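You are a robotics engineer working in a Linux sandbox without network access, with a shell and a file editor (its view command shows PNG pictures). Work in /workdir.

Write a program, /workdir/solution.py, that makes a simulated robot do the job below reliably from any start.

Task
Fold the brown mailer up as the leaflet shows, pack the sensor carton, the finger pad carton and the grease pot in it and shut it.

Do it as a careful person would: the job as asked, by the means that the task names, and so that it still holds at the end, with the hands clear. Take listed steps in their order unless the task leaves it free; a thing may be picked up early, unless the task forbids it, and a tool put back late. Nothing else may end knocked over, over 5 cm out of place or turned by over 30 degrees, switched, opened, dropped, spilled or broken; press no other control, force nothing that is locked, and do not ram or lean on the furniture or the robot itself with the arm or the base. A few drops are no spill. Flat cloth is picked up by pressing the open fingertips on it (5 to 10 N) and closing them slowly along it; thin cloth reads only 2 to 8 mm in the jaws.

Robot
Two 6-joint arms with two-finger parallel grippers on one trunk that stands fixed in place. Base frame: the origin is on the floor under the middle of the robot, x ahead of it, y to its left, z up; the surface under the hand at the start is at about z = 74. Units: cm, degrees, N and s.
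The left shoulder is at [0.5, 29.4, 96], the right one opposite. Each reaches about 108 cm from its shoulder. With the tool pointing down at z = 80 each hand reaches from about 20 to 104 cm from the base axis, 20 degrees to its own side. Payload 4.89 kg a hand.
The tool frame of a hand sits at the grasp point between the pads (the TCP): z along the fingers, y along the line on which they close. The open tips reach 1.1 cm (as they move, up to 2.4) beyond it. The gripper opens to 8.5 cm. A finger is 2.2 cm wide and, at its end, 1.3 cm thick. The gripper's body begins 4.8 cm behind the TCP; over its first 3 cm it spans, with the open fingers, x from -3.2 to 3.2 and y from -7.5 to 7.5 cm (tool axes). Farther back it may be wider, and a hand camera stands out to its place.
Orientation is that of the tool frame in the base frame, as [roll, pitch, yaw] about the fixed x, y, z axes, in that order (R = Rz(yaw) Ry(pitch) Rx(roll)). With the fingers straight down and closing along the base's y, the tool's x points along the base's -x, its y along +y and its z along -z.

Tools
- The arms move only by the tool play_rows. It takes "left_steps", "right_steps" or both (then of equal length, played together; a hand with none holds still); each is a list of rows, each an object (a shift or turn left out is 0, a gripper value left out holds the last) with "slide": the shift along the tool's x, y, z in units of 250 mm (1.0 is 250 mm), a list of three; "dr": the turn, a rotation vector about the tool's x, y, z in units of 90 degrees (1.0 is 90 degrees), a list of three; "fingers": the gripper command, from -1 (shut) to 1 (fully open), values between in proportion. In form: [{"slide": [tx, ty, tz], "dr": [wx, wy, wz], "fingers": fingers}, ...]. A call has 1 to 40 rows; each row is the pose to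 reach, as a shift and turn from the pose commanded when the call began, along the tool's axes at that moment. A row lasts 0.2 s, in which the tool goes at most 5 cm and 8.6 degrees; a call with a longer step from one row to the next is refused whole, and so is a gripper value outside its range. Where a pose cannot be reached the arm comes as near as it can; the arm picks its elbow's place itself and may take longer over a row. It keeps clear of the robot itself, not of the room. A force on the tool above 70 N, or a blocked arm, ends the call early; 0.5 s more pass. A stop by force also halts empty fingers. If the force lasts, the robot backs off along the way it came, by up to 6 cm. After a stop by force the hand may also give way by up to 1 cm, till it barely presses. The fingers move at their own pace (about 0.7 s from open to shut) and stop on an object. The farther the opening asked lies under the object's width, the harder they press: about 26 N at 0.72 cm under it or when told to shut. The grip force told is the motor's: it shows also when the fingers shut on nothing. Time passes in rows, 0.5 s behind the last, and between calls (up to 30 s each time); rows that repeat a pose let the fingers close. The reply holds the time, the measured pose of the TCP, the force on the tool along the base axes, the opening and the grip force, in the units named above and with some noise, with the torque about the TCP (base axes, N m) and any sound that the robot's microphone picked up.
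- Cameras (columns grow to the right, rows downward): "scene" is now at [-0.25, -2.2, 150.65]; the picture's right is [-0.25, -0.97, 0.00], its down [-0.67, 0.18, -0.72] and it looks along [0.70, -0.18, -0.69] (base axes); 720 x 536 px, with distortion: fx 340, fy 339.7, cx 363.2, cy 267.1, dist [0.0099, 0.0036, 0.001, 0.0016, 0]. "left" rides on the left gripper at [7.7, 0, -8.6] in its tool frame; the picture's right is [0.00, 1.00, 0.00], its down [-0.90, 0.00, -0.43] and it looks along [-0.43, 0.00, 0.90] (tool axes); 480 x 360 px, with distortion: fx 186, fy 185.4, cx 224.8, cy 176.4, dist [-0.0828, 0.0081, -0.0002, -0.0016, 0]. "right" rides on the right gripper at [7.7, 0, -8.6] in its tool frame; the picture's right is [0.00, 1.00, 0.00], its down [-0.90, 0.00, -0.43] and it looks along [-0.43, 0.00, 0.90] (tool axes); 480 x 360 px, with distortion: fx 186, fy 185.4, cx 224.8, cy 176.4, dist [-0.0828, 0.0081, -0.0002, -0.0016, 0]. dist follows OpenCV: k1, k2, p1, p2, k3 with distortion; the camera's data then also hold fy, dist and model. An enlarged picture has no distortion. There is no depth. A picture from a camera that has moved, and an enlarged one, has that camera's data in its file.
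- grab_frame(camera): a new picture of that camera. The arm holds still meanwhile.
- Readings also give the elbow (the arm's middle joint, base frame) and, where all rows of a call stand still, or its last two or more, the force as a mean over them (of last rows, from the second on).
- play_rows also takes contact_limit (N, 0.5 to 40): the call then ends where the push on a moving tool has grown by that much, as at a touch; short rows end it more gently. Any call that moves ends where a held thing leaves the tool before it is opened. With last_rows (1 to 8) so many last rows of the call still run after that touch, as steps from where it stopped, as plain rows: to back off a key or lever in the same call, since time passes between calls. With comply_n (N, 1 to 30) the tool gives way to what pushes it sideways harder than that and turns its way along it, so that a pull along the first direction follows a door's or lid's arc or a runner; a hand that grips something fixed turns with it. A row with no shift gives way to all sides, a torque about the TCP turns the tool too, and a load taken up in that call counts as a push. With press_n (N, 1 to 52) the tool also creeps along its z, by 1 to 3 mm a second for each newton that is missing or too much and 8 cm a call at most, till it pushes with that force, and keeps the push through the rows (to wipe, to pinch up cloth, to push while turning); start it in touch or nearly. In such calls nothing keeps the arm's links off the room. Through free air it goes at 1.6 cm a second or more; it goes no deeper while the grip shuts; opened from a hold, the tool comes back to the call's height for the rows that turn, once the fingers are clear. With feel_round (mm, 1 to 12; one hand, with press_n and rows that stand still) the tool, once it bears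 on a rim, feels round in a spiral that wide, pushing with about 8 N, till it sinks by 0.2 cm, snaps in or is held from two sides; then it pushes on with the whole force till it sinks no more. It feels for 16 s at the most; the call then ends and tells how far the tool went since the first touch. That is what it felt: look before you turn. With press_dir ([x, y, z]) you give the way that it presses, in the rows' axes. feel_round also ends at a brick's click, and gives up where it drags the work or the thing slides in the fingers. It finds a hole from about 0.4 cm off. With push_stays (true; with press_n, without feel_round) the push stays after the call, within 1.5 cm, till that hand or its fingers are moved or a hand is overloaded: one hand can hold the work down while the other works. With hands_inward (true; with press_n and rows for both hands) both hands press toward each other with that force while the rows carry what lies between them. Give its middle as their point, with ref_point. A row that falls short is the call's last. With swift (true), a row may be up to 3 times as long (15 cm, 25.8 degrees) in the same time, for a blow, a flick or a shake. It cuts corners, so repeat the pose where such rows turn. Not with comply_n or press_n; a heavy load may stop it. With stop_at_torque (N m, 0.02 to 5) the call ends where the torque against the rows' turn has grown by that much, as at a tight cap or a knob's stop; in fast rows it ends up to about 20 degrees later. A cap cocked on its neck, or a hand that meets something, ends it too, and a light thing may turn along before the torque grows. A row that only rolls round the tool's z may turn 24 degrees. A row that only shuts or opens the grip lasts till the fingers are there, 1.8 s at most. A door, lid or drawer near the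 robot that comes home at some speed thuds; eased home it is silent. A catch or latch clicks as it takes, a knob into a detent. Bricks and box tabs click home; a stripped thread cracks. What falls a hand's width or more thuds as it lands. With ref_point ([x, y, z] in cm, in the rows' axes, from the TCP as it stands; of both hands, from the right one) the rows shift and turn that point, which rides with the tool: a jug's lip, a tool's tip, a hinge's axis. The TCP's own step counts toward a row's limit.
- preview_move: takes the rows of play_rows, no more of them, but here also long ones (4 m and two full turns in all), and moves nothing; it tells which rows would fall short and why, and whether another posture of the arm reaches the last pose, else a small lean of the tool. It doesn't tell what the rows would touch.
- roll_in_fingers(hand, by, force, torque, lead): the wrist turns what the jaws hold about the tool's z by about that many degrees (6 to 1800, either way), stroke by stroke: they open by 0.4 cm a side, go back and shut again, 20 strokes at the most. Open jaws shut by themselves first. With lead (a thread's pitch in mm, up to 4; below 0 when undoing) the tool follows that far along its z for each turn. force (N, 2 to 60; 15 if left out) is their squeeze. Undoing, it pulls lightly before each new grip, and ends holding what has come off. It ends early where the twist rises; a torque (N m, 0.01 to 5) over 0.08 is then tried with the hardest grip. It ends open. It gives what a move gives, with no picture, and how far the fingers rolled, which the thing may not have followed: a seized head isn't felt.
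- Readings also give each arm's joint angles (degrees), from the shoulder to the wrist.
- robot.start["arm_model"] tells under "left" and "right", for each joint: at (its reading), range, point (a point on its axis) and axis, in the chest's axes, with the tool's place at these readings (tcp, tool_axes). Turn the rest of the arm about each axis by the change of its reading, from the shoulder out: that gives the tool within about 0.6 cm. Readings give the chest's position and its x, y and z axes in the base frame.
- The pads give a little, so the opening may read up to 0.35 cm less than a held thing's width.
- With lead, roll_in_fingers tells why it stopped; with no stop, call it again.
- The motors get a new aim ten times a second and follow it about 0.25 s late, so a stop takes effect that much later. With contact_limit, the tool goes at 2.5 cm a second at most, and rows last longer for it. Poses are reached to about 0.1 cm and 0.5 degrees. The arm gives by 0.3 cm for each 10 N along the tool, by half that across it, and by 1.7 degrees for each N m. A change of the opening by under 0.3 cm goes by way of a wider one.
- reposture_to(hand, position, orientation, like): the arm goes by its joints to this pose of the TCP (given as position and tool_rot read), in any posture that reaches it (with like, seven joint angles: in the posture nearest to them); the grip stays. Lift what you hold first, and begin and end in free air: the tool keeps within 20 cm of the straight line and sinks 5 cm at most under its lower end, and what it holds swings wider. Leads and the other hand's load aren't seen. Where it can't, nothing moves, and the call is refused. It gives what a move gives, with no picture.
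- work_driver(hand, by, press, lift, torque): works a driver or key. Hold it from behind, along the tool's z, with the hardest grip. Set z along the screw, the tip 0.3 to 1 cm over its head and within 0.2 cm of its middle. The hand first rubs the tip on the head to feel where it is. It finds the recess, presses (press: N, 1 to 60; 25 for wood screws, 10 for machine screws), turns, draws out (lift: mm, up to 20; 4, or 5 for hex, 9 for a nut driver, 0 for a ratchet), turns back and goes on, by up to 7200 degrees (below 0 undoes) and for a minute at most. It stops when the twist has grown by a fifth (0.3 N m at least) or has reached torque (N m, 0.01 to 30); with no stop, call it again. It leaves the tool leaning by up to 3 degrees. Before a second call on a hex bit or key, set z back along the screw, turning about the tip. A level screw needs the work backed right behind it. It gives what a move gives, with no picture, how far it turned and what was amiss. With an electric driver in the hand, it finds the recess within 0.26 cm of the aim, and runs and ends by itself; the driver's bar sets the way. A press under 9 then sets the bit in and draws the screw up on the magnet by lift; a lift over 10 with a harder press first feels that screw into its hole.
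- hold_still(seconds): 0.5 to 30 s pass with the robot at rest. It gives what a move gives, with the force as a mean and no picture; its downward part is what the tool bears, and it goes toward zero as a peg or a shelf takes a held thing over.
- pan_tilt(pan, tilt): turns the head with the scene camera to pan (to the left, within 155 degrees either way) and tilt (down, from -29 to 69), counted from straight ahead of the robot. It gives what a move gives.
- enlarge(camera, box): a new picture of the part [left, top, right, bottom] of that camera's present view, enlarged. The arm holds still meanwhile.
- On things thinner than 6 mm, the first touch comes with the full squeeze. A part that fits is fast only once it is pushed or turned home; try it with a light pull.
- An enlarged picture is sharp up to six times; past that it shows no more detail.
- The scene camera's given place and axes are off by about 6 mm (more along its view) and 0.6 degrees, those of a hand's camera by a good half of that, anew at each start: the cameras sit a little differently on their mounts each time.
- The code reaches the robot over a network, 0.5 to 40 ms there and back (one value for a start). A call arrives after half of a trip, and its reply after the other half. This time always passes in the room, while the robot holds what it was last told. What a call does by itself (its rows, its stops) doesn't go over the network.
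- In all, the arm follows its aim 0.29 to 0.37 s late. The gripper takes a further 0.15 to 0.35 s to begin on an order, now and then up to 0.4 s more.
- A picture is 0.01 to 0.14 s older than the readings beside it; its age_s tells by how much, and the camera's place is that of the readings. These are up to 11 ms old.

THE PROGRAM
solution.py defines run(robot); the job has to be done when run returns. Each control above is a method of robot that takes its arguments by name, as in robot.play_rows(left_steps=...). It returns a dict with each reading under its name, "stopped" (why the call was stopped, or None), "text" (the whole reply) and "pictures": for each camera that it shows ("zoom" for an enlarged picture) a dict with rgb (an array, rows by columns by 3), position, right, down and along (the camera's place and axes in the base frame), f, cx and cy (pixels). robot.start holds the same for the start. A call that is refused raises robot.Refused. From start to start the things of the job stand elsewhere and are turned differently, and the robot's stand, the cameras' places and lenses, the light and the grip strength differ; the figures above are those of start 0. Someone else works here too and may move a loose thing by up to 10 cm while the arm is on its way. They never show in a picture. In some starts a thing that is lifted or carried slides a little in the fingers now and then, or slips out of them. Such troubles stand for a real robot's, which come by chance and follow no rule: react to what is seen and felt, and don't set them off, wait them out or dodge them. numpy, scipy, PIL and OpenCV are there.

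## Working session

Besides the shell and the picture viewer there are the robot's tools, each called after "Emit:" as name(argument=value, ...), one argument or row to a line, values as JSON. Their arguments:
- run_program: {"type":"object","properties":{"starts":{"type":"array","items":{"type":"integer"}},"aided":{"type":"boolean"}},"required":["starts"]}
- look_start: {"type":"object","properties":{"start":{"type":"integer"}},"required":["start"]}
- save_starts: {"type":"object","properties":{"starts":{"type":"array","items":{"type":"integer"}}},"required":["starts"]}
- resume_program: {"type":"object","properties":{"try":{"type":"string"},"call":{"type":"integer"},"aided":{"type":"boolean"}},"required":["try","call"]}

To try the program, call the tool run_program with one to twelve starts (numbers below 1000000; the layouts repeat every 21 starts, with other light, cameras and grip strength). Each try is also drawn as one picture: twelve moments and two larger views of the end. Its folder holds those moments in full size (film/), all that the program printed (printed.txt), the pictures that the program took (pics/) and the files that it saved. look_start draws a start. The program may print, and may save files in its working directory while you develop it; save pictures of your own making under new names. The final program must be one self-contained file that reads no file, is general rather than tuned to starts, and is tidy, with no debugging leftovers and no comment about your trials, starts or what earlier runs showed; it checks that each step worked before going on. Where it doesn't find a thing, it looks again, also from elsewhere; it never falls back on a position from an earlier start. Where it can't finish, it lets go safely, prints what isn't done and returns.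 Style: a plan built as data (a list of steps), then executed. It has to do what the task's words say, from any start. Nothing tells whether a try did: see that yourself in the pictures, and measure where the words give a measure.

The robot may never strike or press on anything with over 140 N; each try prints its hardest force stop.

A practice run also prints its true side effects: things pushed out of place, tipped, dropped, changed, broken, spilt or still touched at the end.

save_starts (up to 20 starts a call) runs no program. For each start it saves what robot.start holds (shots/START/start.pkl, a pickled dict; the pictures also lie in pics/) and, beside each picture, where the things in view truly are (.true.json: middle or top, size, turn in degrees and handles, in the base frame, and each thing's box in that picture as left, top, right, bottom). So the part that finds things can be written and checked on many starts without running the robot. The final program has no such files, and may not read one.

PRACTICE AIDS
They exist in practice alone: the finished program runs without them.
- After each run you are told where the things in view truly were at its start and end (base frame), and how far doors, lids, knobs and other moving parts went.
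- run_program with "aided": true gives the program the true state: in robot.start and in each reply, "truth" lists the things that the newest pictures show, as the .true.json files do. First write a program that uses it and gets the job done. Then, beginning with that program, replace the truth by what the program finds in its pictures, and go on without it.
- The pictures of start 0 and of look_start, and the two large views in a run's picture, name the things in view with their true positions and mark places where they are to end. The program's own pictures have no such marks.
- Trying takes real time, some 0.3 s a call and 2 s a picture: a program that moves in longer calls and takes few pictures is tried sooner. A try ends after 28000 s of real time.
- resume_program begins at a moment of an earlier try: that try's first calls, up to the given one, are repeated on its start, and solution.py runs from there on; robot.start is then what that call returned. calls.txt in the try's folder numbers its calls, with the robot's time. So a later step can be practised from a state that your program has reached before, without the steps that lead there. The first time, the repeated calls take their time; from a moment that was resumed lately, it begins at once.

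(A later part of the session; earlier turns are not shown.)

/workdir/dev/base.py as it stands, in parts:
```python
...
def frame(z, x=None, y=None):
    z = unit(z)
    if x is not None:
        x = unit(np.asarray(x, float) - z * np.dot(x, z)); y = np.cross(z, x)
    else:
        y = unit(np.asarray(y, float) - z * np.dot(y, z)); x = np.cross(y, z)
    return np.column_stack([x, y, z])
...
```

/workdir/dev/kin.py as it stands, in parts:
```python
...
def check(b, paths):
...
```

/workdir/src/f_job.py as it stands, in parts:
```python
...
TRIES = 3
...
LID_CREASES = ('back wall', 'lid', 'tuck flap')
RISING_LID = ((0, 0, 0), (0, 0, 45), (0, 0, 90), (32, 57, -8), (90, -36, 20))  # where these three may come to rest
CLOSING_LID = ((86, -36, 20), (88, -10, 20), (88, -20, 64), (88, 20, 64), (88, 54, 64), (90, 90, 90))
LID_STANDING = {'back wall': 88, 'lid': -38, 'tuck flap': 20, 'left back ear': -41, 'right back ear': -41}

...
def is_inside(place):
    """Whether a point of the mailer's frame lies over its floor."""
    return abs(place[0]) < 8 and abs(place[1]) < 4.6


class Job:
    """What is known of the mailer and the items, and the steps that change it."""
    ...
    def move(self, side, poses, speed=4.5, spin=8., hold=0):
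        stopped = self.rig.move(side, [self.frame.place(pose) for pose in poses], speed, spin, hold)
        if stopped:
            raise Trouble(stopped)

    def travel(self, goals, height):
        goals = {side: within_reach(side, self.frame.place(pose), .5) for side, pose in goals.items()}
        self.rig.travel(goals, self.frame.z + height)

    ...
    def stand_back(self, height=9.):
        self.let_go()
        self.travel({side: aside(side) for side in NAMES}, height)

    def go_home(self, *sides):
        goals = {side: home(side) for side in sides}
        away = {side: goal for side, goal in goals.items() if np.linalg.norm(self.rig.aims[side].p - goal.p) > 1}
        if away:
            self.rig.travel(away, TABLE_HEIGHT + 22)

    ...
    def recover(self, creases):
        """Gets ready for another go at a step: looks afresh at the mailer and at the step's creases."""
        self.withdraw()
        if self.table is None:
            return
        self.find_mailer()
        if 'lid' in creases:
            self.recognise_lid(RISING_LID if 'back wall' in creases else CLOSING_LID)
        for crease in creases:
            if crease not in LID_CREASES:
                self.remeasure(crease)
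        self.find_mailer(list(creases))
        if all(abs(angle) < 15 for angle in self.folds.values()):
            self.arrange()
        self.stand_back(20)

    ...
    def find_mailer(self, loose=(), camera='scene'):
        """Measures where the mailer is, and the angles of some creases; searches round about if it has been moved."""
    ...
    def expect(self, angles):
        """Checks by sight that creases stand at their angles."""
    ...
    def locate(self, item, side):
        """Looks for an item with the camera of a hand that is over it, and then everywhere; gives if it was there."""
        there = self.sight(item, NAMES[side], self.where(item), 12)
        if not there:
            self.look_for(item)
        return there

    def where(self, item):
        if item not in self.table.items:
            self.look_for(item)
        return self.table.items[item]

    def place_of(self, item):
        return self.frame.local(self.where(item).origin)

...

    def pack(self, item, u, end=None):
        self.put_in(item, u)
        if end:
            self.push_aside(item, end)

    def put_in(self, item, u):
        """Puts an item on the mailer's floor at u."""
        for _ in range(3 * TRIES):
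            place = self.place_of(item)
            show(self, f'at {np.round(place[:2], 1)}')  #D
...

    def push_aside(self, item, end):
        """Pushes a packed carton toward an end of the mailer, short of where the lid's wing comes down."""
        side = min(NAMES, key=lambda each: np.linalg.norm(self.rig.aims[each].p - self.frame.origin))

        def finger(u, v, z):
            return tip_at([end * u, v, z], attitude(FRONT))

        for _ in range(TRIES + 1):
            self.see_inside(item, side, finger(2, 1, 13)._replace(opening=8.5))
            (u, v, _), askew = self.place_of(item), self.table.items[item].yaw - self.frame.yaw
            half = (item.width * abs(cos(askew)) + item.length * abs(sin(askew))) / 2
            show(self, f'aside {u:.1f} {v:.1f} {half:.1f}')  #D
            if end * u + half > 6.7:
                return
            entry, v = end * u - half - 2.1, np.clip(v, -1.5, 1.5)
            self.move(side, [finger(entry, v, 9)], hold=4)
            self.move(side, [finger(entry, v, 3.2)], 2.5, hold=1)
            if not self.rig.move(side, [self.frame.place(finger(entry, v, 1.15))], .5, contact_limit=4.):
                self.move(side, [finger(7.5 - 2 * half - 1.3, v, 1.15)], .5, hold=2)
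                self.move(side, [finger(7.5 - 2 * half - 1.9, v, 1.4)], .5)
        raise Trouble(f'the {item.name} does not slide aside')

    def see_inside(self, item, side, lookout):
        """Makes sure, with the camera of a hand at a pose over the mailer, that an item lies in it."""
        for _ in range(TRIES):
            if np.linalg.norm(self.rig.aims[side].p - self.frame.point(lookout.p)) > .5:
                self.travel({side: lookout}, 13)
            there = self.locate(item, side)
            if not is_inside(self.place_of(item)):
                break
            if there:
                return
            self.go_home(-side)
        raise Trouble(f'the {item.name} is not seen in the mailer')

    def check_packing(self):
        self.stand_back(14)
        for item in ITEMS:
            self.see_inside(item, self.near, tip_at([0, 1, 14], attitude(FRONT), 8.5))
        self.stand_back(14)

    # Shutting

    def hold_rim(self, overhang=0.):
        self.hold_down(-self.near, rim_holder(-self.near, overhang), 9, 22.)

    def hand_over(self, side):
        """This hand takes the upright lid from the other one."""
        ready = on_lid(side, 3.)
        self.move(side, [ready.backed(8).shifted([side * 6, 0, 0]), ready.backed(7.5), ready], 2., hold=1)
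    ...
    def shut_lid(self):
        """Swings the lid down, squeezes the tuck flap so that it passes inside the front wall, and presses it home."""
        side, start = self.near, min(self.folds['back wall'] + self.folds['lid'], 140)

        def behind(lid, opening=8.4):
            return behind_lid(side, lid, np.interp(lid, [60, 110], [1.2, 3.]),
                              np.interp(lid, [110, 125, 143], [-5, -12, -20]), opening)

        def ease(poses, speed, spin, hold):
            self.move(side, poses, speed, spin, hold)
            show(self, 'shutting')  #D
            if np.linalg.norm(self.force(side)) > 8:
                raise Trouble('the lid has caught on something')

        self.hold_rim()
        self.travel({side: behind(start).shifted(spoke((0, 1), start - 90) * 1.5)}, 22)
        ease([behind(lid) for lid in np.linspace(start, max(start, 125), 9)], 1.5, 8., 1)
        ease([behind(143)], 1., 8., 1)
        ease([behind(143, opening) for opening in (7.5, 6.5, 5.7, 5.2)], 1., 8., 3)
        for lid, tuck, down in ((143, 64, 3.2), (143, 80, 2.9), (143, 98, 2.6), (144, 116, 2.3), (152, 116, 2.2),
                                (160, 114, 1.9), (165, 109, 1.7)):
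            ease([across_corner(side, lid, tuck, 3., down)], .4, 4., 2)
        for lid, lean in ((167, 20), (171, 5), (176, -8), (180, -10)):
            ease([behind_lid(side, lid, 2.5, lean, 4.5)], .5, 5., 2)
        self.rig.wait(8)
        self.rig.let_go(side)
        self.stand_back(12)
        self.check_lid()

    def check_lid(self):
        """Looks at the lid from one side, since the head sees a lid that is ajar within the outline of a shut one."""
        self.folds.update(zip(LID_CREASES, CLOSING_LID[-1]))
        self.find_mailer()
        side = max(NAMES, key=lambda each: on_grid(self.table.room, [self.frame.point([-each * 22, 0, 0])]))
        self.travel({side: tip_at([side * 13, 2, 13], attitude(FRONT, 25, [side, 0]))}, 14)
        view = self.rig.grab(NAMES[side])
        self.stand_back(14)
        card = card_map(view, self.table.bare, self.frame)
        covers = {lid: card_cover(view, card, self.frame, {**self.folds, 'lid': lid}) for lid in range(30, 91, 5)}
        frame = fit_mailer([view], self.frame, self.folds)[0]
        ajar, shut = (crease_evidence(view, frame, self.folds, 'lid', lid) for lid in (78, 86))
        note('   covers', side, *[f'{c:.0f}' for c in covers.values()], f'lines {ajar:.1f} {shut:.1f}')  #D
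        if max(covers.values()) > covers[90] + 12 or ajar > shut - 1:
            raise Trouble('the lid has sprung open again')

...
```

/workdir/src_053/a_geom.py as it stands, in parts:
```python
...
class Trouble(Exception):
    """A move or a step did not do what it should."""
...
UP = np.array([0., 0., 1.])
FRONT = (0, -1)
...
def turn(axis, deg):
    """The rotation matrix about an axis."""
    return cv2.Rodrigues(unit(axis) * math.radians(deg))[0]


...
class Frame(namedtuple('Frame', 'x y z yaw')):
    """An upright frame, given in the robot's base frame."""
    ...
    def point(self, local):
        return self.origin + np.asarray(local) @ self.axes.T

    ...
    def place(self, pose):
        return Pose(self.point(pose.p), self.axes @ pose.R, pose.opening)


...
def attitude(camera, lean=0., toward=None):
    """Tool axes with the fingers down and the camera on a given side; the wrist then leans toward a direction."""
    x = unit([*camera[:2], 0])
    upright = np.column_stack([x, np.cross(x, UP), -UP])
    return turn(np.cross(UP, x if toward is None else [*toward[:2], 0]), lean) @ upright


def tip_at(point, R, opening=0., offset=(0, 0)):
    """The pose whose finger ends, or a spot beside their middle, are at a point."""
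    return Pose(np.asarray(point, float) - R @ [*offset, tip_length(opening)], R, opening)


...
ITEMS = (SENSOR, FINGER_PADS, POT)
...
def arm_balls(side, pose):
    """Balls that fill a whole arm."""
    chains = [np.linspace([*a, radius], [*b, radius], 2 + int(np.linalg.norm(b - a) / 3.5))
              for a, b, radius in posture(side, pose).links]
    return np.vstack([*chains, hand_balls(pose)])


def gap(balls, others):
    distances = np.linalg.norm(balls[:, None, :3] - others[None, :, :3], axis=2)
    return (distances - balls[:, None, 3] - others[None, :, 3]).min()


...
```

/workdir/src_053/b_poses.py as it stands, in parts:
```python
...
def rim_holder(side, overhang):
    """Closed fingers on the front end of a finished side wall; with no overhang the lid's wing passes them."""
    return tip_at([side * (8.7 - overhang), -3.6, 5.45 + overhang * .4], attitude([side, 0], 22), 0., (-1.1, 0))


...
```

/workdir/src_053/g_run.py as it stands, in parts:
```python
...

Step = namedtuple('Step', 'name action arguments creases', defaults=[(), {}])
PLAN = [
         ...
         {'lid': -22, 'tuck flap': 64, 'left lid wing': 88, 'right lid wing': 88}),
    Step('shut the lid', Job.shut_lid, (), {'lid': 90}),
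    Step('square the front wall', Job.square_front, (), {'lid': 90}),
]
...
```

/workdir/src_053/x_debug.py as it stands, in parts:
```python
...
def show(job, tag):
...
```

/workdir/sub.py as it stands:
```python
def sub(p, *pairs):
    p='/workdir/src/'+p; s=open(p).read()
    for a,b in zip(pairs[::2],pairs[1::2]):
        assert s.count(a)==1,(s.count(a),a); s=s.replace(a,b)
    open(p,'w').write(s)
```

```bash
cd /workdir; cat > src/t29.py <<'EOF'
F=Frame(62,-20,74,-103)
for v in (-1.5,0,.5,1.5):
  for lean in (0,6):
    print(v,lean,[f'{min(gap(arm_balls(1,F.place(tip_at([u,v,z],attitude(FRONT,lean,[1,0])))),arm_balls(-1,F.place(rim_holder(-1,.4)))) for z in (1.15,3,5,7,9)):.1f}' for u in (0,-1,-2,-2.6,-3.5,-4.5)])
EOF
./ot t29.py; grep -h -E 'set down' runs/05[034]*/log.txt | grep ' g(' | awk '{printf "%s ", $6}'; echo; grep -h -E 'set down' runs/05[034]*/log.txt | grep -E ' [fs]\(' | awk '{printf "%s ", $6}'; echo;  grep -h -E ' aside' runs/05[34]*/log.txt | grep -E '[sf]\(' | awk '{printf "%s>%s ", $4, $(NF-3)}'; cat src/t9.py
```

```text
-1.5 0 ['0.3', '-0.5', '-1.2', '-1.4', '-1.5', '-2.3']
-1.5 6 ['0.9', '0.1', '-0.6', '-0.9', '-1.3', '-1.7']
0 0 ['1.2', '0.6', '0.2', '0.0', '-0.7', '-1.2']
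0 6 ['1.8', '1.1', '0.6', '0.3', '-0.2', '-0.8']
0.5 0 ['1.6', '1.0', '0.5', '-0.0', '-0.7', '-1.4']
0.5 6 ['2.1', '1.5', '1.0', '0.6', '-0.2', '-0.9']
1.5 0 ['2.1', '1.1', '0.1', '-0.4', '-1.3', '-2.1']
1.5 6 ['2.7', '1.8', '0.8', '0.2', '-0.6', '-1.5']
1.36 1.11 0.00 1.18 1.28 1.39 0.00 0.00 1.20 1.21 1.38 0.00 0.00 1.36 1.31 1.10 1.30 0.00 1.29 1.36 1.39 1.38 0.98 1.38 1.39 1.32 1.09 1.37 1.15 1.18 1.31 1.33 1.18 0.00 1.39 
0.00 0.00 0.36 0.00 0.00 1.22 0.00 0.00 0.38 0.00 0.00 0.00 0.00 1.14 0.00 0.04 0.00 0.00 0.26 0.00 0.00 0.25 0.00 1.20 0.00 1.26 0.00 0.00 0.00 0.00 0.00 0.00 0.00 0.00 0.00 0.00 0.00 0.00 0.00 0.00 0.00 0.02 0.00 0.00 0.00 0.00 0.00 0.00 0.00 0.74 0.00 0.00 0.00 -0.14 0.59 0.00 0.00 0.00 0.00 0.00 0.00 0.00 0.00 0.04 0.00 0.00 0.00 0.07 0.00 0.00 
5.2>s(4.8 -5.6>f(-5.6 5.5>s(4.9 -5.3>f(-5.8 5.6>s(5.1 -5.6>f(-5.1 5.4>s(5.1 -5.7>f(-5.1 5.2>s(5.1 -5.7>f(-5.2 5.5>s(5.1 -5.5>f(-5.2 5.4>s(5.2 -5.7>f(-5.4 5.4>s(5.0 -5.5>f(-5.2 5.2>s(4.9 -5.6>f(-5.1 5.4>s(4.9 -5.7>f(-5.1 5.2>s(4.7 -5.6>f(-5.2 5.5>s(5.2 -5.7>f(-5.4 5.3>s(4.6 -5.7>f(-5.4 -5.7>f(-6.7 5.3>s(5.0 -5.8>f(-5.4 5.4>s(5.2 -5.4>f(-5.2 5.4>s(5.0 -5.6>f(-5.2 5.3>s(5.1 -5.7>f(-5.3 5.3>s(5.2 -5.6>f(-5.0 5.3>s(5.0 -5.8>f(-5.3 5.3>s(5.0 -5.6>f(-5.3 5.3>s(5.2 -5.6>f(-5.0 5.4>s(5.4 -5.2>f(-4.7 5.3>s(5.0 -5.4>f(-4.6 exec(open('/workdir/src/g_run.py').read())
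def note(*a): pass
show=noted=seen=sighted=ended=note; feel=[]
def unsafe(rig, paths):
    poses = dict(rig.aims); g = 99
    for k in range(max(map(len, paths.values()))):
        poses.update({side: path[k] for side, path in paths.items() if k < len(path)}); g = min(g, gap(*(arm_balls(s, p) for s, p in poses.items())))
    print('  UNSAFE gap', round(g, 1), [(s, round(min(posture(s, p).spare for p in v), 1), round(max(abs(posture(s, p).roll) for p in v))) for s, v in paths.items()])
class Fake:
    class Refused(Exception): pass
    def __init__(me,s):
        me.start=pickle.load(open(f'/workdir/shots/{s}/start.pkl','rb')); me.r=dict(me.start,text='',stopped=None); me.held=None; me.n=0
    def play_rows(me,**k):
        me.r=dict(me.r,stopped=None,text='click'); me.n+=1
        for sd,h in NAMES.items():
            rows=k.get(h+'_steps')
            if not rows: continue
            assert len(rows)<=40
            P=read_pose(me.r,sd); a=np.zeros(3); Q=Rotation.identity()
            for row in rows:
                q=Rotation.from_rotvec(np.array(row['dr'])*np.pi/2)
                assert np.linalg.norm(np.array(row['slide'])-a)*25<=5.001,'long'; assert (Q.inv()*q).magnitude()<=np.radians(8.601)
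                a=np.array(row['slide']); Q=q
                if 'fingers' in row: me.r[h+'_opening']=(row['fingers']+1)*4.25
            if k.get('contact_limit')==3.: a=a*.4; me.r['stopped']='touch'
            p=P.p+P.R@(a*25); me.r[h+'_position']=p.tolist(); me.r[h+'_tool_rot']=(Rotation.from_matrix(P.R)*Q).as_euler('xyz',degrees=True).tolist()
            me.r[h+'_wrist_force']=[0,0,k.get('press_n',0)]
            o=me.r[h+'_opening']
            if me.held and me.held[0]==sd:
                _,it,loc,dy=me.held; N=read_pose(me.r,sd)
                if o>it.width+.3: me.held=None
                else: me.r[h+'_opening']=it.width
                me.items[it]=Frame(*(N.p+N.R@loc)[:2],74.,heading(N.R[:,1])+dy)
            elif o<.1 and P.opening>4:
                for it,f in me.items.items():
                    if math.dist(f[:2],p[:2])<3.5 and p[2]<78: me.held=(sd,it,P.R.T@(f.origin-p),f.yaw-heading(P.R[:,1])); me.r[h+'_opening']=it.width
        return me.r
    def hold_still(me,**k): return me.r
class J(Job):
    def find_mailer(self,*a,**k): pass
    def expect(self,a): self.folds.update(a)
    def calibrate(self):
        self.travel({-self.near: aside(-self.near).shifted([-self.near * 12, 0, 6])}, 20); self.travel({self.near: tip_at([self.near*2,6,22],attitude((self.near,0)))},14); self.stand_back()
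    def pinch(self,side,poses,speed=4.5,hold=3): self.move(side,poses,speed,hold=hold)
    def force(self,side): return np.array([side*5.,0,5]) if self.step.startswith('raise and') else np.array([0,5.*(1 if 'back' in self.step else -1),0])
    def sight(self,item,*a):
        f=self.rig.robot.items[item]
        if getattr(self,'pushing',0):
            self.k=getattr(self,'k',0)+1
            if self.k%2==0: f=self.rig.robot.items[item]=Frame(*self.frame.point([5.5*(1 if item is SENSOR else -1),.4,0]),self.frame.yaw)
        self.table.items[item]=f; return True
    def push_aside(self,*a): self.pushing=1; Job.push_aside(self,*a); self.pushing=0
    def picture(self,c): pass
    def find_blank(self,s): pass
    def has_sprung(self,s): return False
    def park(self,item,taken):
        a=self.table.items[item]; r=Job.park(self,item,taken); print(f' park{self.idx}:{item.name[0]}{math.dist(a[:2],self.table.items[item][:2]):.0f}',end=''); return r
fit_mailer=lambda v,f,folds,**k:(f,folds,1.)
Rig.grab=lambda self,c:None
card_map=card_cover=lambda *a:0
import traceback
for s in [int(a) for a in sys.argv[1:]] or STARTS[:21]:
    V=start_views(s); T=truth(s); m=T['brown mailer']; F=Frame(*m['centre'][:2],74.,m['yaw']); t0=time.time()
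    items={it:Frame(*T[it.name]['centre'][:2],74.,T[it.name]['yaw']) for it in ITEMS}
    fake=Fake(s); fake.items=dict(items); job=J(fake); job.go_home(*NAMES); job.frame=F; job.near=near_side(F); job.table=Table(map_table(V,F),items); job.goal=choose_work_frame(job.table,F)
    print(s,end='')
    for job.idx,step in list(enumerate(PLAN))[1:]:
        job.step=step.name
        try: getattr(job,step.action.__name__)(*step.arguments); job.expect(step.creases)
        except Trouble as t: print('  TROUBLE',step.name,t,[f.name for f in traceback.extract_tb(t.__traceback__)][1:]); break
    print(' calls',fake.n,f'{time.time()-t0:.0f}s',flush=True)
```

```bash
cd /workdir; python3 - <<'EOF'
from sub import sub
s=open('/workdir/src/f_job.py').read()
a=s.index("    def push_aside(self"); b=s.index("    # Shutting")
s=s[:a]+'''    def push_aside(self, item, end):
        """Pushes a packed carton toward an end of the held mailer, short of where the lid's wing comes down."""
        side = self.near

        def finger(u, v, z):
            return tip_at([end * u, v, z], attitude(FRONT, 6, [side, 0]))

        for _ in range(TRIES + 1):
            (u, v, _), half = self.place_of(item), self.extent(item)[0]
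            show(self, f'aside {u:.1f} {v:.1f} {half:.1f}')  #D
            if end * u + half > 6.9:
                return
            self.hold_rim(.4)
            entry, v = end * u - half - 2.1, np.clip(v, -.3, .8)
            self.move(side, [finger(entry, v, 9)], hold=4)
            self.move(side, [finger(entry, v, 3.2)], 2.5, hold=1)
            if not self.rig.move(side, [self.frame.place(finger(entry, v, 1.15))], .5, contact_limit=4.):
                self.move(side, [finger(7.5 - 2 * half - 1.3, v, 1.15)], .5, hold=2)
                self.move(side, [finger(7.5 - 2 * half - 1.9, v, 1.4)], .5)
            self.see_inside(item)
        raise Trouble(f'the {item.name} does not slide aside')

    def extent(self, item):
        """How far an item reaches from its middle along the mailer's u and v."""
        askew = 0. if item.round else self.where(item).yaw - self.frame.yaw
        return abs(turn(UP, askew)[:2, :2]) @ (item.width / 2, item.length / 2)

    def see_inside(self, item):
        """Makes sure, with the camera of a hand over the mailer, that an item lies in it."""
        side = self.near
        lookout = tip_at([side * 2, 1, 13], attitude(FRONT), 8.5)
        for _ in range(TRIES):
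            if np.linalg.norm(self.rig.aims[side].p - self.frame.point(lookout.p)) > .5:
                self.travel({side: lookout}, 13)
            there = self.locate(item, side)
            if not is_inside(self.place_of(item)):
                break
            if there:
                return
            self.go_home(-side)
        raise Trouble(f'the {item.name} is not seen in the mailer')

    def check_packing(self):
        for item in ITEMS:
            self.see_inside(item)
            show(self, f'lies {np.round(self.place_of(item)[:2], 1)}')  #D
        self.stand_back(14)

'''+s[b:]
open('/workdir/src/f_job.py','w').write(s)
sub('f_job.py',
"""    def pack(self, item, u, end=None):
        self.put_in(item, u)
        if end:
            self.push_aside(item, end)
""","""    def pack(self, item, u, end=None):
        self.put_in(item, u)
        self.stand_back(14)
        self.find_mailer()
        self.see_inside(item)
        if end:
            self.push_aside(item, end)
            self.stand_back(14)
""",
"""        self.stand_back(12)
        self.check_lid()

    def check_lid(self):
        \"\"\"Looks at the lid from one side, since the head sees a lid that is ajar within the outline of a shut one.\"\"\"
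        self.folds.update(zip(LID_CREASES, CLOSING_LID[-1]))
""","""        self.stand_back(12)

    def expect_shut(self, angles):
        \"\"\"Looks at the lid from one side, since the head sees a lid that is ajar within the outline of a shut one.\"\"\"
        self.folds.update(angles)
""",
"raise Trouble('the lid has sprung open again')","raise Trouble('the lid does not stay down')")
sub('g_run.py',
"Step = namedtuple('Step', 'name action arguments creases', defaults=[(), {}])",
"Step = namedtuple('Step', 'name action arguments creases check', defaults=[(), {}, Job.expect])",
"Job.shut_lid, (), {'lid': 90})","Job.shut_lid, (), LID_SHUT, Job.expect_shut)",
"Job.square_front, (), {'lid': 90})","Job.square_front, (), LID_SHUT, Job.expect_shut)",
"                job.expect(step.creases)","                step.check(job, step.creases)")
sub('f_job.py',
"LID_STANDING =","LID_SHUT = {'back wall': 90, 'lid': 90, 'tuck flap': 90}\nLID_STANDING =",
"RISING_LID if 'back wall' in creases else CLOSING_LID","CLOSING_LID if 'tuck flap' in creases else RISING_LID")
EOF
grep -n "def recover" -A18 src/f_job.py
```

```text
98:    def recover(self, creases):
99-        """Gets ready for another go at a step: looks afresh at the mailer and at the step's creases."""
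100-        self.withdraw()
101-        if self.table is None:
102-            return
103-        self.find_mailer()
104-        if 'lid' in creases:
105-            self.recognise_lid(CLOSING_LID if 'tuck flap' in creases else RISING_LID)
106-        for crease in creases:
107-            if crease not in LID_CREASES:
108-                self.remeasure(crease)
109-        self.find_mailer(list(creases))
110-        if all(abs(angle) < 15 for angle in self.folds.values()):
111-            self.arrange()
112-        self.stand_back(20)
113-
114-    # Looking
115-
116-    def survey(self):
```

```bash
cd /workdir; python3 - <<'EOF'
from sub import sub
sub('t9.py',"if self.k%2==0: f=","f=",
"job.expect(step.creases)","getattr(job,step.check.__name__)(step.creases)",
"card_map=card_cover=lambda *a:0","card_map=card_cover=lambda *a:0\ncrease_evidence=lambda *a:a[-1]")
EOF
./build; (./ot t9.py 0 1 2 3 4 5 6 7 8 9 10 > /tmp/d1.txt 2>&1 &) ; ./ot t9.py 11 12 13 14 15 16 17 18 19 20 > /tmp/d2.txt 2>&1; sleep 25; cat /tmp/d1.txt /tmp/d2.txt
```

```text
2085 lines
0 park1:g50 park2:s10 park2:f14 calls 312 32s
1 park1:g14 park2:s13 park2:f50 calls 309 30s
2 park1:g30 calls 294 27s
3 park1:g42 park2:f9 calls 304 36s
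4 park1:g11 park2:f18 calls 302 23s
5 park1:g15 park2:f8 calls 302 17s
6 park1:g10 park2:s6 park2:f15 calls 310 22s
7 park1:g21 park2:f17 calls 303 41s
8 park1:s43 park1:g9 park2:f7 calls 310 28s
9 park1:g11 park2:f11 calls 302 26s
10 park1:g10 park2:s11 calls 301 18s
11 park1:f2 park1:g21 calls 302 46s
12 park1:g10 calls 293 25s
13 park1:g27 park2:f10 calls 303 39s
14 park1:g12 calls 293 25s
15 park1:g31 park2:s10 park2:f22 calls 311 37s
16 park1:g20 park2:s23 calls 303 24s
17 park1:g38 calls 294 19s
18 park1:f18 park1:g17 calls 303 32s
19 park1:g23 park2:f13 calls 302 29s
20 park1:g13 park2:s4 park2:f7 calls 310 27s
```

Emit:
run_program(
  starts=[211,220,222,223,225,226,227,228,229,230,232,239],
  aided=true,
)

```text
start 211: the program ran to its end; ended at 939 s after 399 calls; force stops 0; side effects: none; picture: runs/055_start211/film.png
truly, at the start (base frame, cm): brown mailer middle [79.1, -15.7, 74.1], turned -148.0 degrees; sensor carton middle [98.4, -2.7, 75.1], turned -44.0 degrees; brown mailer inside top [79.3, -16.1, 74.2], turned -148.0 degrees; finger pad carton middle [104.3, -12.3, 75.0], turned -82.0 degrees; grease pot middle [59.4, -43.9, 75.2], turned -5.0 degrees; brown mailer right inner wall middle [64.4, -24.9, 74.1], turned to -0.0 degrees (shut 90.0, open 0.0); brown mailer right wall top middle [66.7, -23.4, 74.1], turned to -0.0 degrees (shut 90.0, open 0.0); brown mailer right back ear middle [73.7, -28.0, 74.1], turned to 0.0 degrees (shut 90.0, open 0.0); brown mailer right outer wall middle [69.1, -21.9, 74.1], turned to -0.0 degrees (shut 90.0, open 0.0); brown mailer right lid wing middle [78.6, -34.2, 74.1], turned to 0.0 degrees (shut 90.0, open 0.0); brown mailer right front ear middle [65.7, -15.2,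 74.1], turned to -0.0 degrees (shut 90.0, open 0.0); brown mailer back wall middle [83.2, -22.3, 74.1], turned to -0.0 degrees (shut 90.0, open 0.0); brown mailer lid middle [87.2, -28.7, 74.1], turned to -0.0 degrees (shut 90.0, open 0.0); brown mailer front wall middle [75.0, -9.2, 74.1], turned to 0.0 degrees (shut 90.0, open 0.0); brown mailer tuck flap middle [91.0, -34.9, 74.1], turned to -0.0 degrees (shut 90.0, open 0.0); brown mailer left front ear middle [84.5, -3.5, 74.1], turned to -0.0 degrees (shut 90.0, open 0.0)
truly, at the end (base frame, cm): brown mailer middle [64.9, -26.7, 74.1], turned -105.0 degrees; sensor carton middle [86.5, -7.5, 75.1], turned -44.0 degrees; brown mailer inside top [65.3, -26.8, 74.2], turned -105.0 degrees; finger pad carton middle [77.8, -54.5, 75.0], turned -82.0 degrees; grease pot middle [56.4, -56.4, 75.2], turned -5.0 degrees; brown mailer right inner wall middle [60.3, -43.3, 74.3], turned to 0.0 degrees (shut 90.0, open 0.0); brown mailer right lid wing middle [70.8, -38.9, 83.2], turned to 0.0 degrees (shut 90.0, open 0.0); brown mailer right front ear middle [59.5, -34.4, 76.7], turned to 90.5 degrees (shut 90.0, open 0.0); brown mailer right wall top middle [61.0, -40.7, 74.2], turned to 0.8 degrees (shut 90.0, open 0.0); brown mailer right outer wall middle [61.8, -38.0, 74.1], turned to 0.8 degrees (shut 90.0, open 0.0); brown mailer right back ear middle [65.6, -36.2, 76.8], turned to 87.2 degrees (shut 90.0, open 0.0); shallow arm cover middle [73.5, 52.3, 76.3], turned -135.0 degrees; brown mailer front wall middle [59.8, -25.3, 76.7], turned to 85.1 degrees (shut 90.0, open 0.0); brown mailer tuck flap middle [77.2, -30.1, 89.1], turned to 19.8 degrees (shut 90.0, open 0.0); brown mailer lid middle [73.4,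 -29.0, 83.1], turned to -33.4 degrees (shut 90.0, open 0.0); brown mailer back wall middle [70.1, -28.1, 76.7], turned to 83.9 degrees (shut 90.0, open 0.0)
truly, parts that move: brown mailer right inner wall turns from 90 (shut) to 0 (open) degrees: -0 at the start, -0.1 to 0.1 on the way, 0 at the end; brown mailer right wall top turns from 90 (shut) to 0 (open) degrees: -0 at the start, -0 to 2.7 on the way, 0.8 at the end; brown mailer right back ear turns from 90 (shut) to 0 (open) degrees: 0 at the start, -32.6 to 151.5 on the way, 87.2 at the end; brown mailer right outer wall turns from 90 (shut) to 0 (open) degrees: -0 at the start, -0.3 to 1.9 on the way, 0.8 at the end; brown mailer right lid wing turns from 90 (shut) to 0 (open) degrees: 0 at the start, 0 to 0.1 on the way, 0 at the end; brown mailer right front ear turns from 90 (shut) to 0 (open) degrees: -0 at the start, -60.3 to 157.1 on the way, 90.5 at the end; brown mailer back wall turns from 90 (shut) to 0 (open) degrees: -0 at the start, -0 to 157.7 on the way, 83.9 at the end; brown mailer lid turns from 90 (shut) to 0 (open) degrees: -0 at the start, -67.9 to 7.7 on the way, -33.4 at the end
Trying to lock the left side wall: the side wall's tab did not click home.
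Trying to lock the left side wall: the side wall's tab did not click home.
Trying to lock the left side wall: the side wall's tab did not click home.
Trying to lock the left side wall: the side wall's tab did not click home.
Not done: lock the left side wall; raise and crease the right side wall; lock the right side wall; see that both side walls hold; pack the sensor carton at the right end; pack the finger pad carton at the left end; pack the grease pot between them; see that all is packed; fold the lid's wings and tuck flap; shut the lid; square the front wall

start 220: the program ran to its end; ended at 1038 s after 425 calls; force stops 0; side effects: none; picture: runs/055_start220/film.png
truly, at the start (base frame, cm): brown mailer middle [66.2, -15.5, 74.1], turned -122.0 degrees; sensor carton middle [94.8, -1.1, 75.1], turned -81.0 degrees; brown mailer inside top [66.5, -15.7, 74.2], turned -122.0 degrees; finger pad carton middle [87.6, 19.1, 75.0], turned 163.0 degrees; grease pot middle [69.8, -39.7, 75.2], turned -21.0 degrees; brown mailer right wall top middle [58.5, -27.8, 74.1], turned to -0.0 degrees (shut 90.0, open 0.0); brown mailer right inner wall middle [57.0, -30.2, 74.1], turned to -0.0 degrees (shut 90.0, open 0.0); brown mailer right outer wall middle [60.0, -25.4, 74.1], turned to -0.0 degrees (shut 90.0, open 0.0); brown mailer right front ear middle [53.9, -20.9, 74.1], turned to -0.0 degrees (shut 90.0, open 0.0); brown mailer right back ear middle [66.7, -28.9, 74.1], turned to 0.0 degrees (shut 90.0, open 0.0); brown mailer left front ear middle [65.6, -2.2, 74.1], turned to -0.0 degrees (shut 90.0, open 0.0); brown mailer front wall middle [59.7, -11.5, 74.1], turned to 0.0 degrees (shut 90.0, open 0.0); brown mailer left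 inner wall middle [75.3, -0.9, 74.1], turned to -0.0 degrees (shut 90.0, open 0.0); brown mailer back wall middle [72.7, -19.6, 74.1], turned to -0.0 degrees (shut 90.0, open 0.0); brown mailer right lid wing middle [73.9, -32.3, 74.1], turned to 0.0 degrees (shut 90.0, open 0.0); brown mailer left wall top middle [73.9, -3.2, 74.1], turned to -0.0 degrees (shut 90.0, open 0.0)
truly, at the end (base frame, cm): brown mailer middle [58.3, -21.3, 74.1], turned -101.0 degrees; brown mailer right wall top middle [56.6, -30.1, 79.3], turned to 90.9 degrees (shut 90.0, open 0.0); brown mailer right outer wall middle [56.6, -30.3, 76.7], turned to 89.5 degrees (shut 90.0, open 0.0); brown mailer right lid wing middle [56.6, -29.4, 77.2], turned to 91.6 degrees (shut 90.0, open 0.0); brown mailer right inner wall middle [56.7, -29.8, 76.8], turned to 88.3 degrees (shut 90.0, open 0.0); shallow arm cover middle [66.5, 59.4, 76.3], turned -135.0 degrees; brown mailer lid middle [58.3, -21.3, 79.2], turned to 90.1 degrees (shut 90.0, open 0.0); brown mailer tuck flap middle [53.4, -20.4, 76.7], turned to 89.5 degrees (shut 90.0, open 0.0); brown mailer front wall middle [53.2, -20.4, 76.7], turned to 89.0 degrees (shut 90.0, open 0.0); brown mailer back wall middle [63.2, -22.3, 76.7], turned to 91.5 degrees (shut 90.0, open 0.0); masking tape middle [74.5, -69.8, 75.2], turned -135.0 degrees
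truly, parts that move: brown mailer right wall top turns from 90 (shut) to 0 (open) degrees: -0 at the start, -0 to 107.3 on the way, 90.9 at the end; brown mailer right inner wall turns from 90 (shut) to 0 (open) degrees: -0 at the start, -42.8 to 105.8 on the way, 88.3 at the end; brown mailer right outer wall turns from 90 (shut) to 0 (open) degrees: -0 at the start, -0.3 to 90.5 on the way, 89.5 at the end; brown mailer right front ear turns from 90 (shut) to 0 (open) degrees: -0 at the start, -50.6 to 158.5 on the way, 89.4 at the end; brown mailer right back ear turns from 90 (shut) to 0 (open) degrees: 0 at the start, -41.5 to 153.1 on the way, 89.5 at the end; brown mailer left front ear turns from 90 (shut) to 0 (open) degrees: -0 at the start, -50.6 to 155.1 on the way, 89.4 at the end; brown mailer front wall turns from 90 (shut) to 0 (open) degrees: 0 at the start, 0 to 155.2 on the way, 89 at the end; brown mailer left inner wall turns from 90 (shut) to 0 (open) degrees: -0 at the start, -49.6 to 105.2 on the way, 89 at the end
The mailer is folded, packed and shut.

start 222: the program ran to its end; ended at 1105 s after 456 calls; force stops 0; side effects: none; picture: runs/055_start222/film.png
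truly, at the start (base frame, cm): brown mailer middle [64.6, 37.9, 74.1], turned -114.0 degrees; sensor carton middle [54.9, 72.5, 75.1], turned 137.0 degrees; brown mailer inside top [65.0, 37.7, 74.2], turned -114.0 degrees; finger pad carton middle [81.7, 70.7, 75.0], turned -57.0 degrees; grease pot middle [69.2, 6.8, 75.2], turned -130.0 degrees; brown mailer right inner wall middle [57.5, 22.1, 74.1], turned to -0.0 degrees (shut 90.0, open 0.0); brown mailer right wall top middle [58.6, 24.7, 74.1], turned to -0.0 degrees (shut 90.0, open 0.0); brown mailer right outer wall middle [59.8, 27.2, 74.1], turned to -0.0 degrees (shut 90.0, open 0.0); brown mailer right front ear middle [53.2, 30.9, 74.1], turned to -0.0 degrees (shut 90.0, open 0.0); brown mailer right back ear middle [66.9, 24.7, 74.1], turned to 0.0 degrees (shut 90.0, open 0.0); brown mailer left front ear middle [62.3, 51.1, 74.1], turned to -0.0 degrees (shut 90.0, open 0.0); brown mailer front wall middle [57.6, 41.1, 74.1], turned to 0.0 degrees (shut 90.0, open 0.0); brown mailer right lid wing middle [74.5, 22.3, 74.1], turned to 0.0 degrees (shut 90.0, open 0.0); brown mailer left outer wall middle [69.4, 48.5, 74.1], turned to -0.0 degrees (shut 90.0, open 0.0); brown mailer left wall top middle [70.6, 51.1, 74.1], turned to -0.0 degrees (shut 90.0, open 0.0); brown mailer left inner wall middle [71.7, 53.6, 74.1], turned to -0.0 degrees (shut 90.0, open 0.0)
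truly, at the end (base frame, cm): brown mailer middle [60.0, 26.2, 74.1], turned -78.0 degrees; brown mailer left wall top middle [58.2, 34.9, 79.3], turned to 88.6 degrees (shut 90.0, open 0.0); brown mailer left lid wing middle [58.2, 34.3, 77.3], turned to 88.8 degrees (shut 90.0, open 0.0); brown mailer left outer wall middle [58.1, 35.1, 76.7], turned to 89.5 degrees (shut 90.0, open 0.0); brown mailer left inner wall middle [58.2, 34.6, 76.8], turned to 90.6 degrees (shut 90.0, open 0.0); brown mailer lid middle [60.0, 26.2, 79.2], turned to 89.7 degrees (shut 90.0, open 0.0); brown mailer tuck flap middle [55.1, 25.2, 76.8], turned to 89.9 degrees (shut 90.0, open 0.0); brown mailer front wall middle [55.0, 25.2, 76.7], turned to 88.8 degrees (shut 90.0, open 0.0); brown mailer back wall middle [64.9, 27.3, 76.7], turned to 91.5 degrees (shut 90.0, open 0.0); brown mailer right wall top middle [61.8, 17.5, 79.3], turned to 89.3 degrees (shut 90.0, open 0.0); brown mailer right lid wing middle [61.6, 18.1, 77.3], turned to 88.8 degrees (shut 90.0, open 0.0); brown mailer right front ear middle [58.9, 16.9, 76.6], turned to 89.4 degrees (shut 90.0, open 0.0); brown mailer right inner wall middle [61.8, 17.8, 76.8], turned to 89.9 degrees (shut 90.0, open 0.0)
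truly, parts that move: brown mailer right inner wall turns from 90 (shut) to 0 (open) degrees: -0 at the start, -55.5 to 101.3 on the way, 89.9 at the end; brown mailer right wall top turns from 90 (shut) to 0 (open) degrees: -0 at the start, -0 to 111.7 on the way, 89.3 at the end; brown mailer right outer wall turns from 90 (shut) to 0 (open) degrees: -0 at the start, -0.3 to 90.1 on the way, 89.5 at the end; brown mailer right front ear turns from 90 (shut) to 0 (open) degrees: -0 at the start, -57.7 to 162.2 on the way, 89.4 at the end; brown mailer right back ear turns from 90 (shut) to 0 (open) degrees: 0 at the start, -45 to 145.5 on the way, 89.5 at the end; brown mailer left front ear turns from 90 (shut) to 0 (open) degrees: -0 at the start, -57.7 to 156.2 on the way, 89.4 at the end; brown mailer front wall turns from 90 (shut) to 0 (open) degrees: 0 at the start, 0 to 157 on the way, 88.8 at the end; brown mailer right lid wing turns from 90 (shut) to 0 (open) degrees: 0 at the start, 0 to 147 on the way, 88.8 at the end
Trying to raise the back wall: the back wall is not seen where it should stand.
The finger pad carton has slipped from the fingers.
The mailer is folded, packed and shut.

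start 223: the program ran to its end; ended at 1065 s after 430 calls; force stops 0; side effects: none; picture: runs/055_start223/film.png
truly, at the start (base frame, cm): brown mailer middle [77.7, -16.5, 74.1], turned 70.0 degrees; sensor carton middle [84.3, 7.8, 75.1], turned -88.0 degrees; brown mailer inside top [77.4, -16.4, 74.2], turned 70.0 degrees; finger pad carton middle [96.0, 10.7, 75.0], turned 144.0 degrees; grease pot middle [51.8, -25.1, 75.2], turned -15.0 degrees; brown mailer left inner wall middle [71.9, -32.8, 74.1], turned to -0.0 degrees (shut 90.0, open 0.0); brown mailer left wall top middle [72.8, -30.2, 74.1], turned to -0.0 degrees (shut 90.0, open 0.0); brown mailer left outer wall middle [73.8, -27.5, 74.1], turned to -0.0 degrees (shut 90.0, open 0.0); brown mailer left back ear middle [66.9, -24.3, 74.1], turned to 0.0 degrees (shut 90.0, open 0.0); brown mailer left front ear middle [81.1, -29.5, 74.1], turned to -0.0 degrees (shut 90.0, open 0.0); brown mailer left lid wing middle [59.8, -20.8, 74.1], turned to 0.0 degrees (shut 90.0, open 0.0); brown mailer back wall middle [70.5, -13.9, 74.1], turned to -0.0 degrees (shut 90.0, open 0.0); brown mailer right lid wing middle [66.7, -1.7, 74.1], turned to 0.0 degrees (shut 90.0, open 0.0); brown mailer front wall middle [84.9, -19.1, 74.1], turned to 0.0 degrees (shut 90.0, open 0.0); mailer leaflet middle [100.9, -34.2, 87.3], turned -133.0 degrees; brown mailer lid middle [63.3, -11.3, 74.1], turned to -0.0 degrees (shut 90.0, open 0.0)
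truly, at the end (base frame, cm): brown mailer middle [61.7, -17.9, 74.1], turned -103.0 degrees; brown mailer right wall top middle [59.8, -26.6, 79.3], turned to 89.1 degrees (shut 90.0, open 0.0); brown mailer right outer wall middle [59.7, -26.8, 76.7], turned to 89.5 degrees (shut 90.0, open 0.0); brown mailer right lid wing middle [59.8, -26.0, 77.2], turned to 88.8 degrees (shut 90.0, open 0.0); brown mailer right inner wall middle [59.8, -26.3, 76.8], turned to 90.1 degrees (shut 90.0, open 0.0); shallow arm cover middle [70.0, 62.9, 76.3], turned -135.0 degrees; brown mailer lid middle [61.7, -17.9, 79.1], turned to 90.8 degrees (shut 90.0, open 0.0); brown mailer front wall middle [56.7, -16.8, 76.7], turned to 89.0 degrees (shut 90.0, open 0.0); brown mailer tuck flap middle [56.9, -16.8, 76.6], turned to 88.8 degrees (shut 90.0, open 0.0)
truly, parts that move: brown mailer left inner wall turns from 90 (shut) to 0 (open) degrees: -0 at the start, -40.3 to 97.2 on the way, 85.3 at the end; brown mailer left wall top turns from 90 (shut) to 0 (open) degrees: -0 at the start, -0 to 102.9 on the way, 93.9 at the end; brown mailer left outer wall turns from 90 (shut) to 0 (open) degrees: -0 at the start, -0.3 to 89.8 on the way, 89.5 at the end; brown mailer left back ear turns from 90 (shut) to 0 (open) degrees: 0 at the start, -74.7 to 153 on the way, 89.5 at the end; brown mailer left front ear turns from 90 (shut) to 0 (open) degrees: -0 at the start, -60 to 159.4 on the way, 89.4 at the end; brown mailer left lid wing turns from 90 (shut) to 0 (open) degrees: 0 at the start, 0 to 149 on the way, 88.8 at the end; brown mailer back wall turns from 90 (shut) to 0 (open) degrees: -0 at the start, -0 to 162 on the way, 91.5 at the end; brown mailer right lid wing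 turns from 90 (shut) to 0 (open) degrees: 0 at the start, 0 to 148.1 on the way, 88.8 at the end
The mailer is folded, packed and shut.

start 225: the program ran to its end; ended at 1107 s after 443 calls; force stops 0; side effects: none; picture: runs/055_start225/film.png
truly, at the start (base frame, cm): brown mailer middle [82.4, -3.2, 74.1], turned 74.0 degrees; sensor carton middle [99.5, 22.4, 75.1], turned 119.0 degrees; brown mailer inside top [82.0, -3.1, 74.2], turned 74.0 degrees; finger pad carton middle [106.9, 17.7, 75.0], turned 13.0 degrees; grease pot middle [58.2, -19.6, 75.2], turned -6.0 degrees; brown mailer left inner wall middle [77.6, -19.8, 74.1], turned to -0.0 degrees (shut 90.0, open 0.0); brown mailer left back ear middle [72.1, -11.7, 74.1], turned to 0.0 degrees (shut 90.0, open 0.0); brown mailer left wall top middle [78.4, -17.2, 74.1], turned to -0.0 degrees (shut 90.0, open 0.0); brown mailer left lid wing middle [64.7, -8.7, 74.1], turned to 0.0 degrees (shut 90.0, open 0.0); brown mailer left outer wall middle [79.2, -14.4, 74.1], turned to -0.0 degrees (shut 90.0, open 0.0); brown mailer right lid wing middle [70.3, 10.8, 74.1], turned to 0.0 degrees (shut 90.0, open 0.0); brown mailer left front ear middle [86.6, -15.9, 74.1], turned to -0.0 degrees (shut 90.0, open 0.0); brown mailer tuck flap middle [60.7, 3.0, 74.1], turned to -0.0 degrees (shut 90.0, open 0.0); brown mailer right back ear middle [78.2, 9.5, 74.1], turned to 0.0 degrees (shut 90.0, open 0.0); brown mailer back wall middle [75.0, -1.1, 74.1], turned to -0.0 degrees (shut 90.0, open 0.0); brown mailer lid middle [67.7, 1.0, 74.1], turned to -0.0 degrees (shut 90.0, open 0.0)
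truly, at the end (base frame, cm): brown mailer middle [62.2, -16.1, 74.1], turned -101.0 degrees; brown mailer right wall top middle [60.5, -24.8, 79.3], turned to 88.9 degrees (shut 90.0, open 0.0); brown mailer right outer wall middle [60.4, -25.0, 76.7], turned to 89.5 degrees (shut 90.0, open 0.0); brown mailer right lid wing middle [60.4, -24.2, 77.3], turned to 89.1 degrees (shut 90.0, open 0.0); brown mailer right inner wall middle [60.5, -24.5, 76.8], turned to 90.3 degrees (shut 90.0, open 0.0); brown mailer lid middle [62.2, -16.1, 79.2], turned to 89.7 degrees (shut 90.0, open 0.0)
truly, parts that move: brown mailer left inner wall turns from 90 (shut) to 0 (open) degrees: -0 at the start, -55.8 to 105.4 on the way, 87.8 at the end; brown mailer left back ear turns from 90 (shut) to 0 (open) degrees: 0 at the start, -72.2 to 150.4 on the way, 89.5 at the end; brown mailer left wall top turns from 90 (shut) to 0 (open) degrees: -0 at the start, -0 to 119.2 on the way, 91.4 at the end; brown mailer left lid wing turns from 90 (shut) to 0 (open) degrees: 0 at the start, 0 to 146.2 on the way, 88.8 at the end; brown mailer left outer wall turns from 90 (shut) to 0 (open) degrees: -0 at the start, -0.3 to 89.7 on the way, 89.5 at the end; brown mailer right lid wing turns from 90 (shut) to 0 (open) degrees: 0 at the start, 0 to 150.4 on the way, 89.1 at the end; brown mailer left front ear turns from 90 (shut) to 0 (open) degrees: -0 at the start, -54.5 to 158.8 on the way, 89.4 at the end; brown mailer tuck flap turns from 90 (shut) to 0 (open) degrees: -0 at the start, -3.2 to 138.8 on the way, 89.7 at the end
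The mailer is folded, packed and shut.

start 226: the program ran to its end; ended at 1085 s after 433 calls; force stops 0; side effects: none; picture: runs/055_start226/film.png
truly, at the start (base frame, cm): brown mailer middle [78.5, -18.4, 74.1], turned 18.0 degrees; sensor carton middle [105.7, 16.0, 75.1], turned 149.0 degrees; brown mailer inside top [78.4, -18.1, 74.2], turned 18.0 degrees; finger pad carton middle [89.1, 15.7, 75.0], turned -123.0 degrees; grease pot middle [57.1, -17.7, 75.2], turned -55.0 degrees; brown mailer left inner wall middle [62.1, -23.9, 74.1], turned to -0.0 degrees (shut 90.0, open 0.0); brown mailer left front ear middle [70.4, -29.1, 74.1], turned to -0.0 degrees (shut 90.0, open 0.0); brown mailer left wall top middle [64.7, -23.0, 74.1], turned to -0.0 degrees (shut 90.0, open 0.0); brown mailer tuck flap middle [71.4, 3.0, 74.1], turned to -0.0 degrees (shut 90.0, open 0.0); brown mailer left outer wall middle [67.4, -22.1, 74.1], turned to -0.0 degrees (shut 90.0, open 0.0); brown mailer left back ear middle [65.6, -14.8, 74.1], turned to 0.0 degrees (shut 90.0, open 0.0); brown mailer front wall middle [80.9, -25.7, 74.1], turned to 0.0 degrees (shut 90.0, open 0.0); brown mailer lid middle [73.7, -3.9, 74.1], turned to -0.0 degrees (shut 90.0, open 0.0); brown mailer left lid wing middle [64.0, -7.0, 74.1], turned to 0.0 degrees (shut 90.0, open 0.0); brown mailer right lid wing middle [83.3, -0.6, 74.1], turned to 0.0 degrees (shut 90.0, open 0.0); brown mailer back wall middle [76.1, -11.1, 74.1], turned to -0.0 degrees (shut 90.0, open 0.0)
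truly, at the end (base frame, cm): brown mailer middle [53.1, -25.0, 74.1], turned -102.0 degrees; brown mailer right wall top middle [51.2, -33.7, 79.3], turned to 88.4 degrees (shut 90.0, open 0.0); brown mailer right outer wall middle [51.2, -33.9, 76.7], turned to 89.5 degrees (shut 90.0, open 0.0); brown mailer right lid wing middle [51.2, -33.1, 77.2], turned to 89.0 degrees (shut 90.0, open 0.0); brown mailer right inner wall middle [51.3, -33.4, 76.8], turned to 90.8 degrees (shut 90.0, open 0.0); brown mailer lid middle [53.1, -25.0, 79.1], turned to 90.7 degrees (shut 90.0, open 0.0); brown mailer back wall middle [58.0, -26.1, 76.7], turned to 91.5 degrees (shut 90.0, open 0.0); brown mailer front wall middle [48.1, -23.9, 76.7], turned to 88.2 degrees (shut 90.0, open 0.0); brown mailer tuck flap middle [48.3, -23.9, 76.6], turned to 88.8 degrees (shut 90.0, open 0.0); shallow arm cover middle [73.5, 66.5, 76.3], turned -135.0 degrees; brown mailer left wall top middle [55.0, -16.3, 79.3], turned to 89.3 degrees (shut 90.0, open 0.0); brown mailer left lid wing middle [54.8, -16.9, 77.2], turned to 88.8 degrees (shut 90.0, open 0.0); brown mailer left inner wall middle [55.0, -16.6, 76.8], turned to 89.9 degrees (shut 90.0, open 0.0); brown mailer left front ear middle [52.1, -15.7, 76.6], turned to 89.4 degrees (shut 90.0, open 0.0); brown mailer left outer wall middle [55.1, -16.1, 76.7], turned to 89.5 degrees (shut 90.0, open 0.0)
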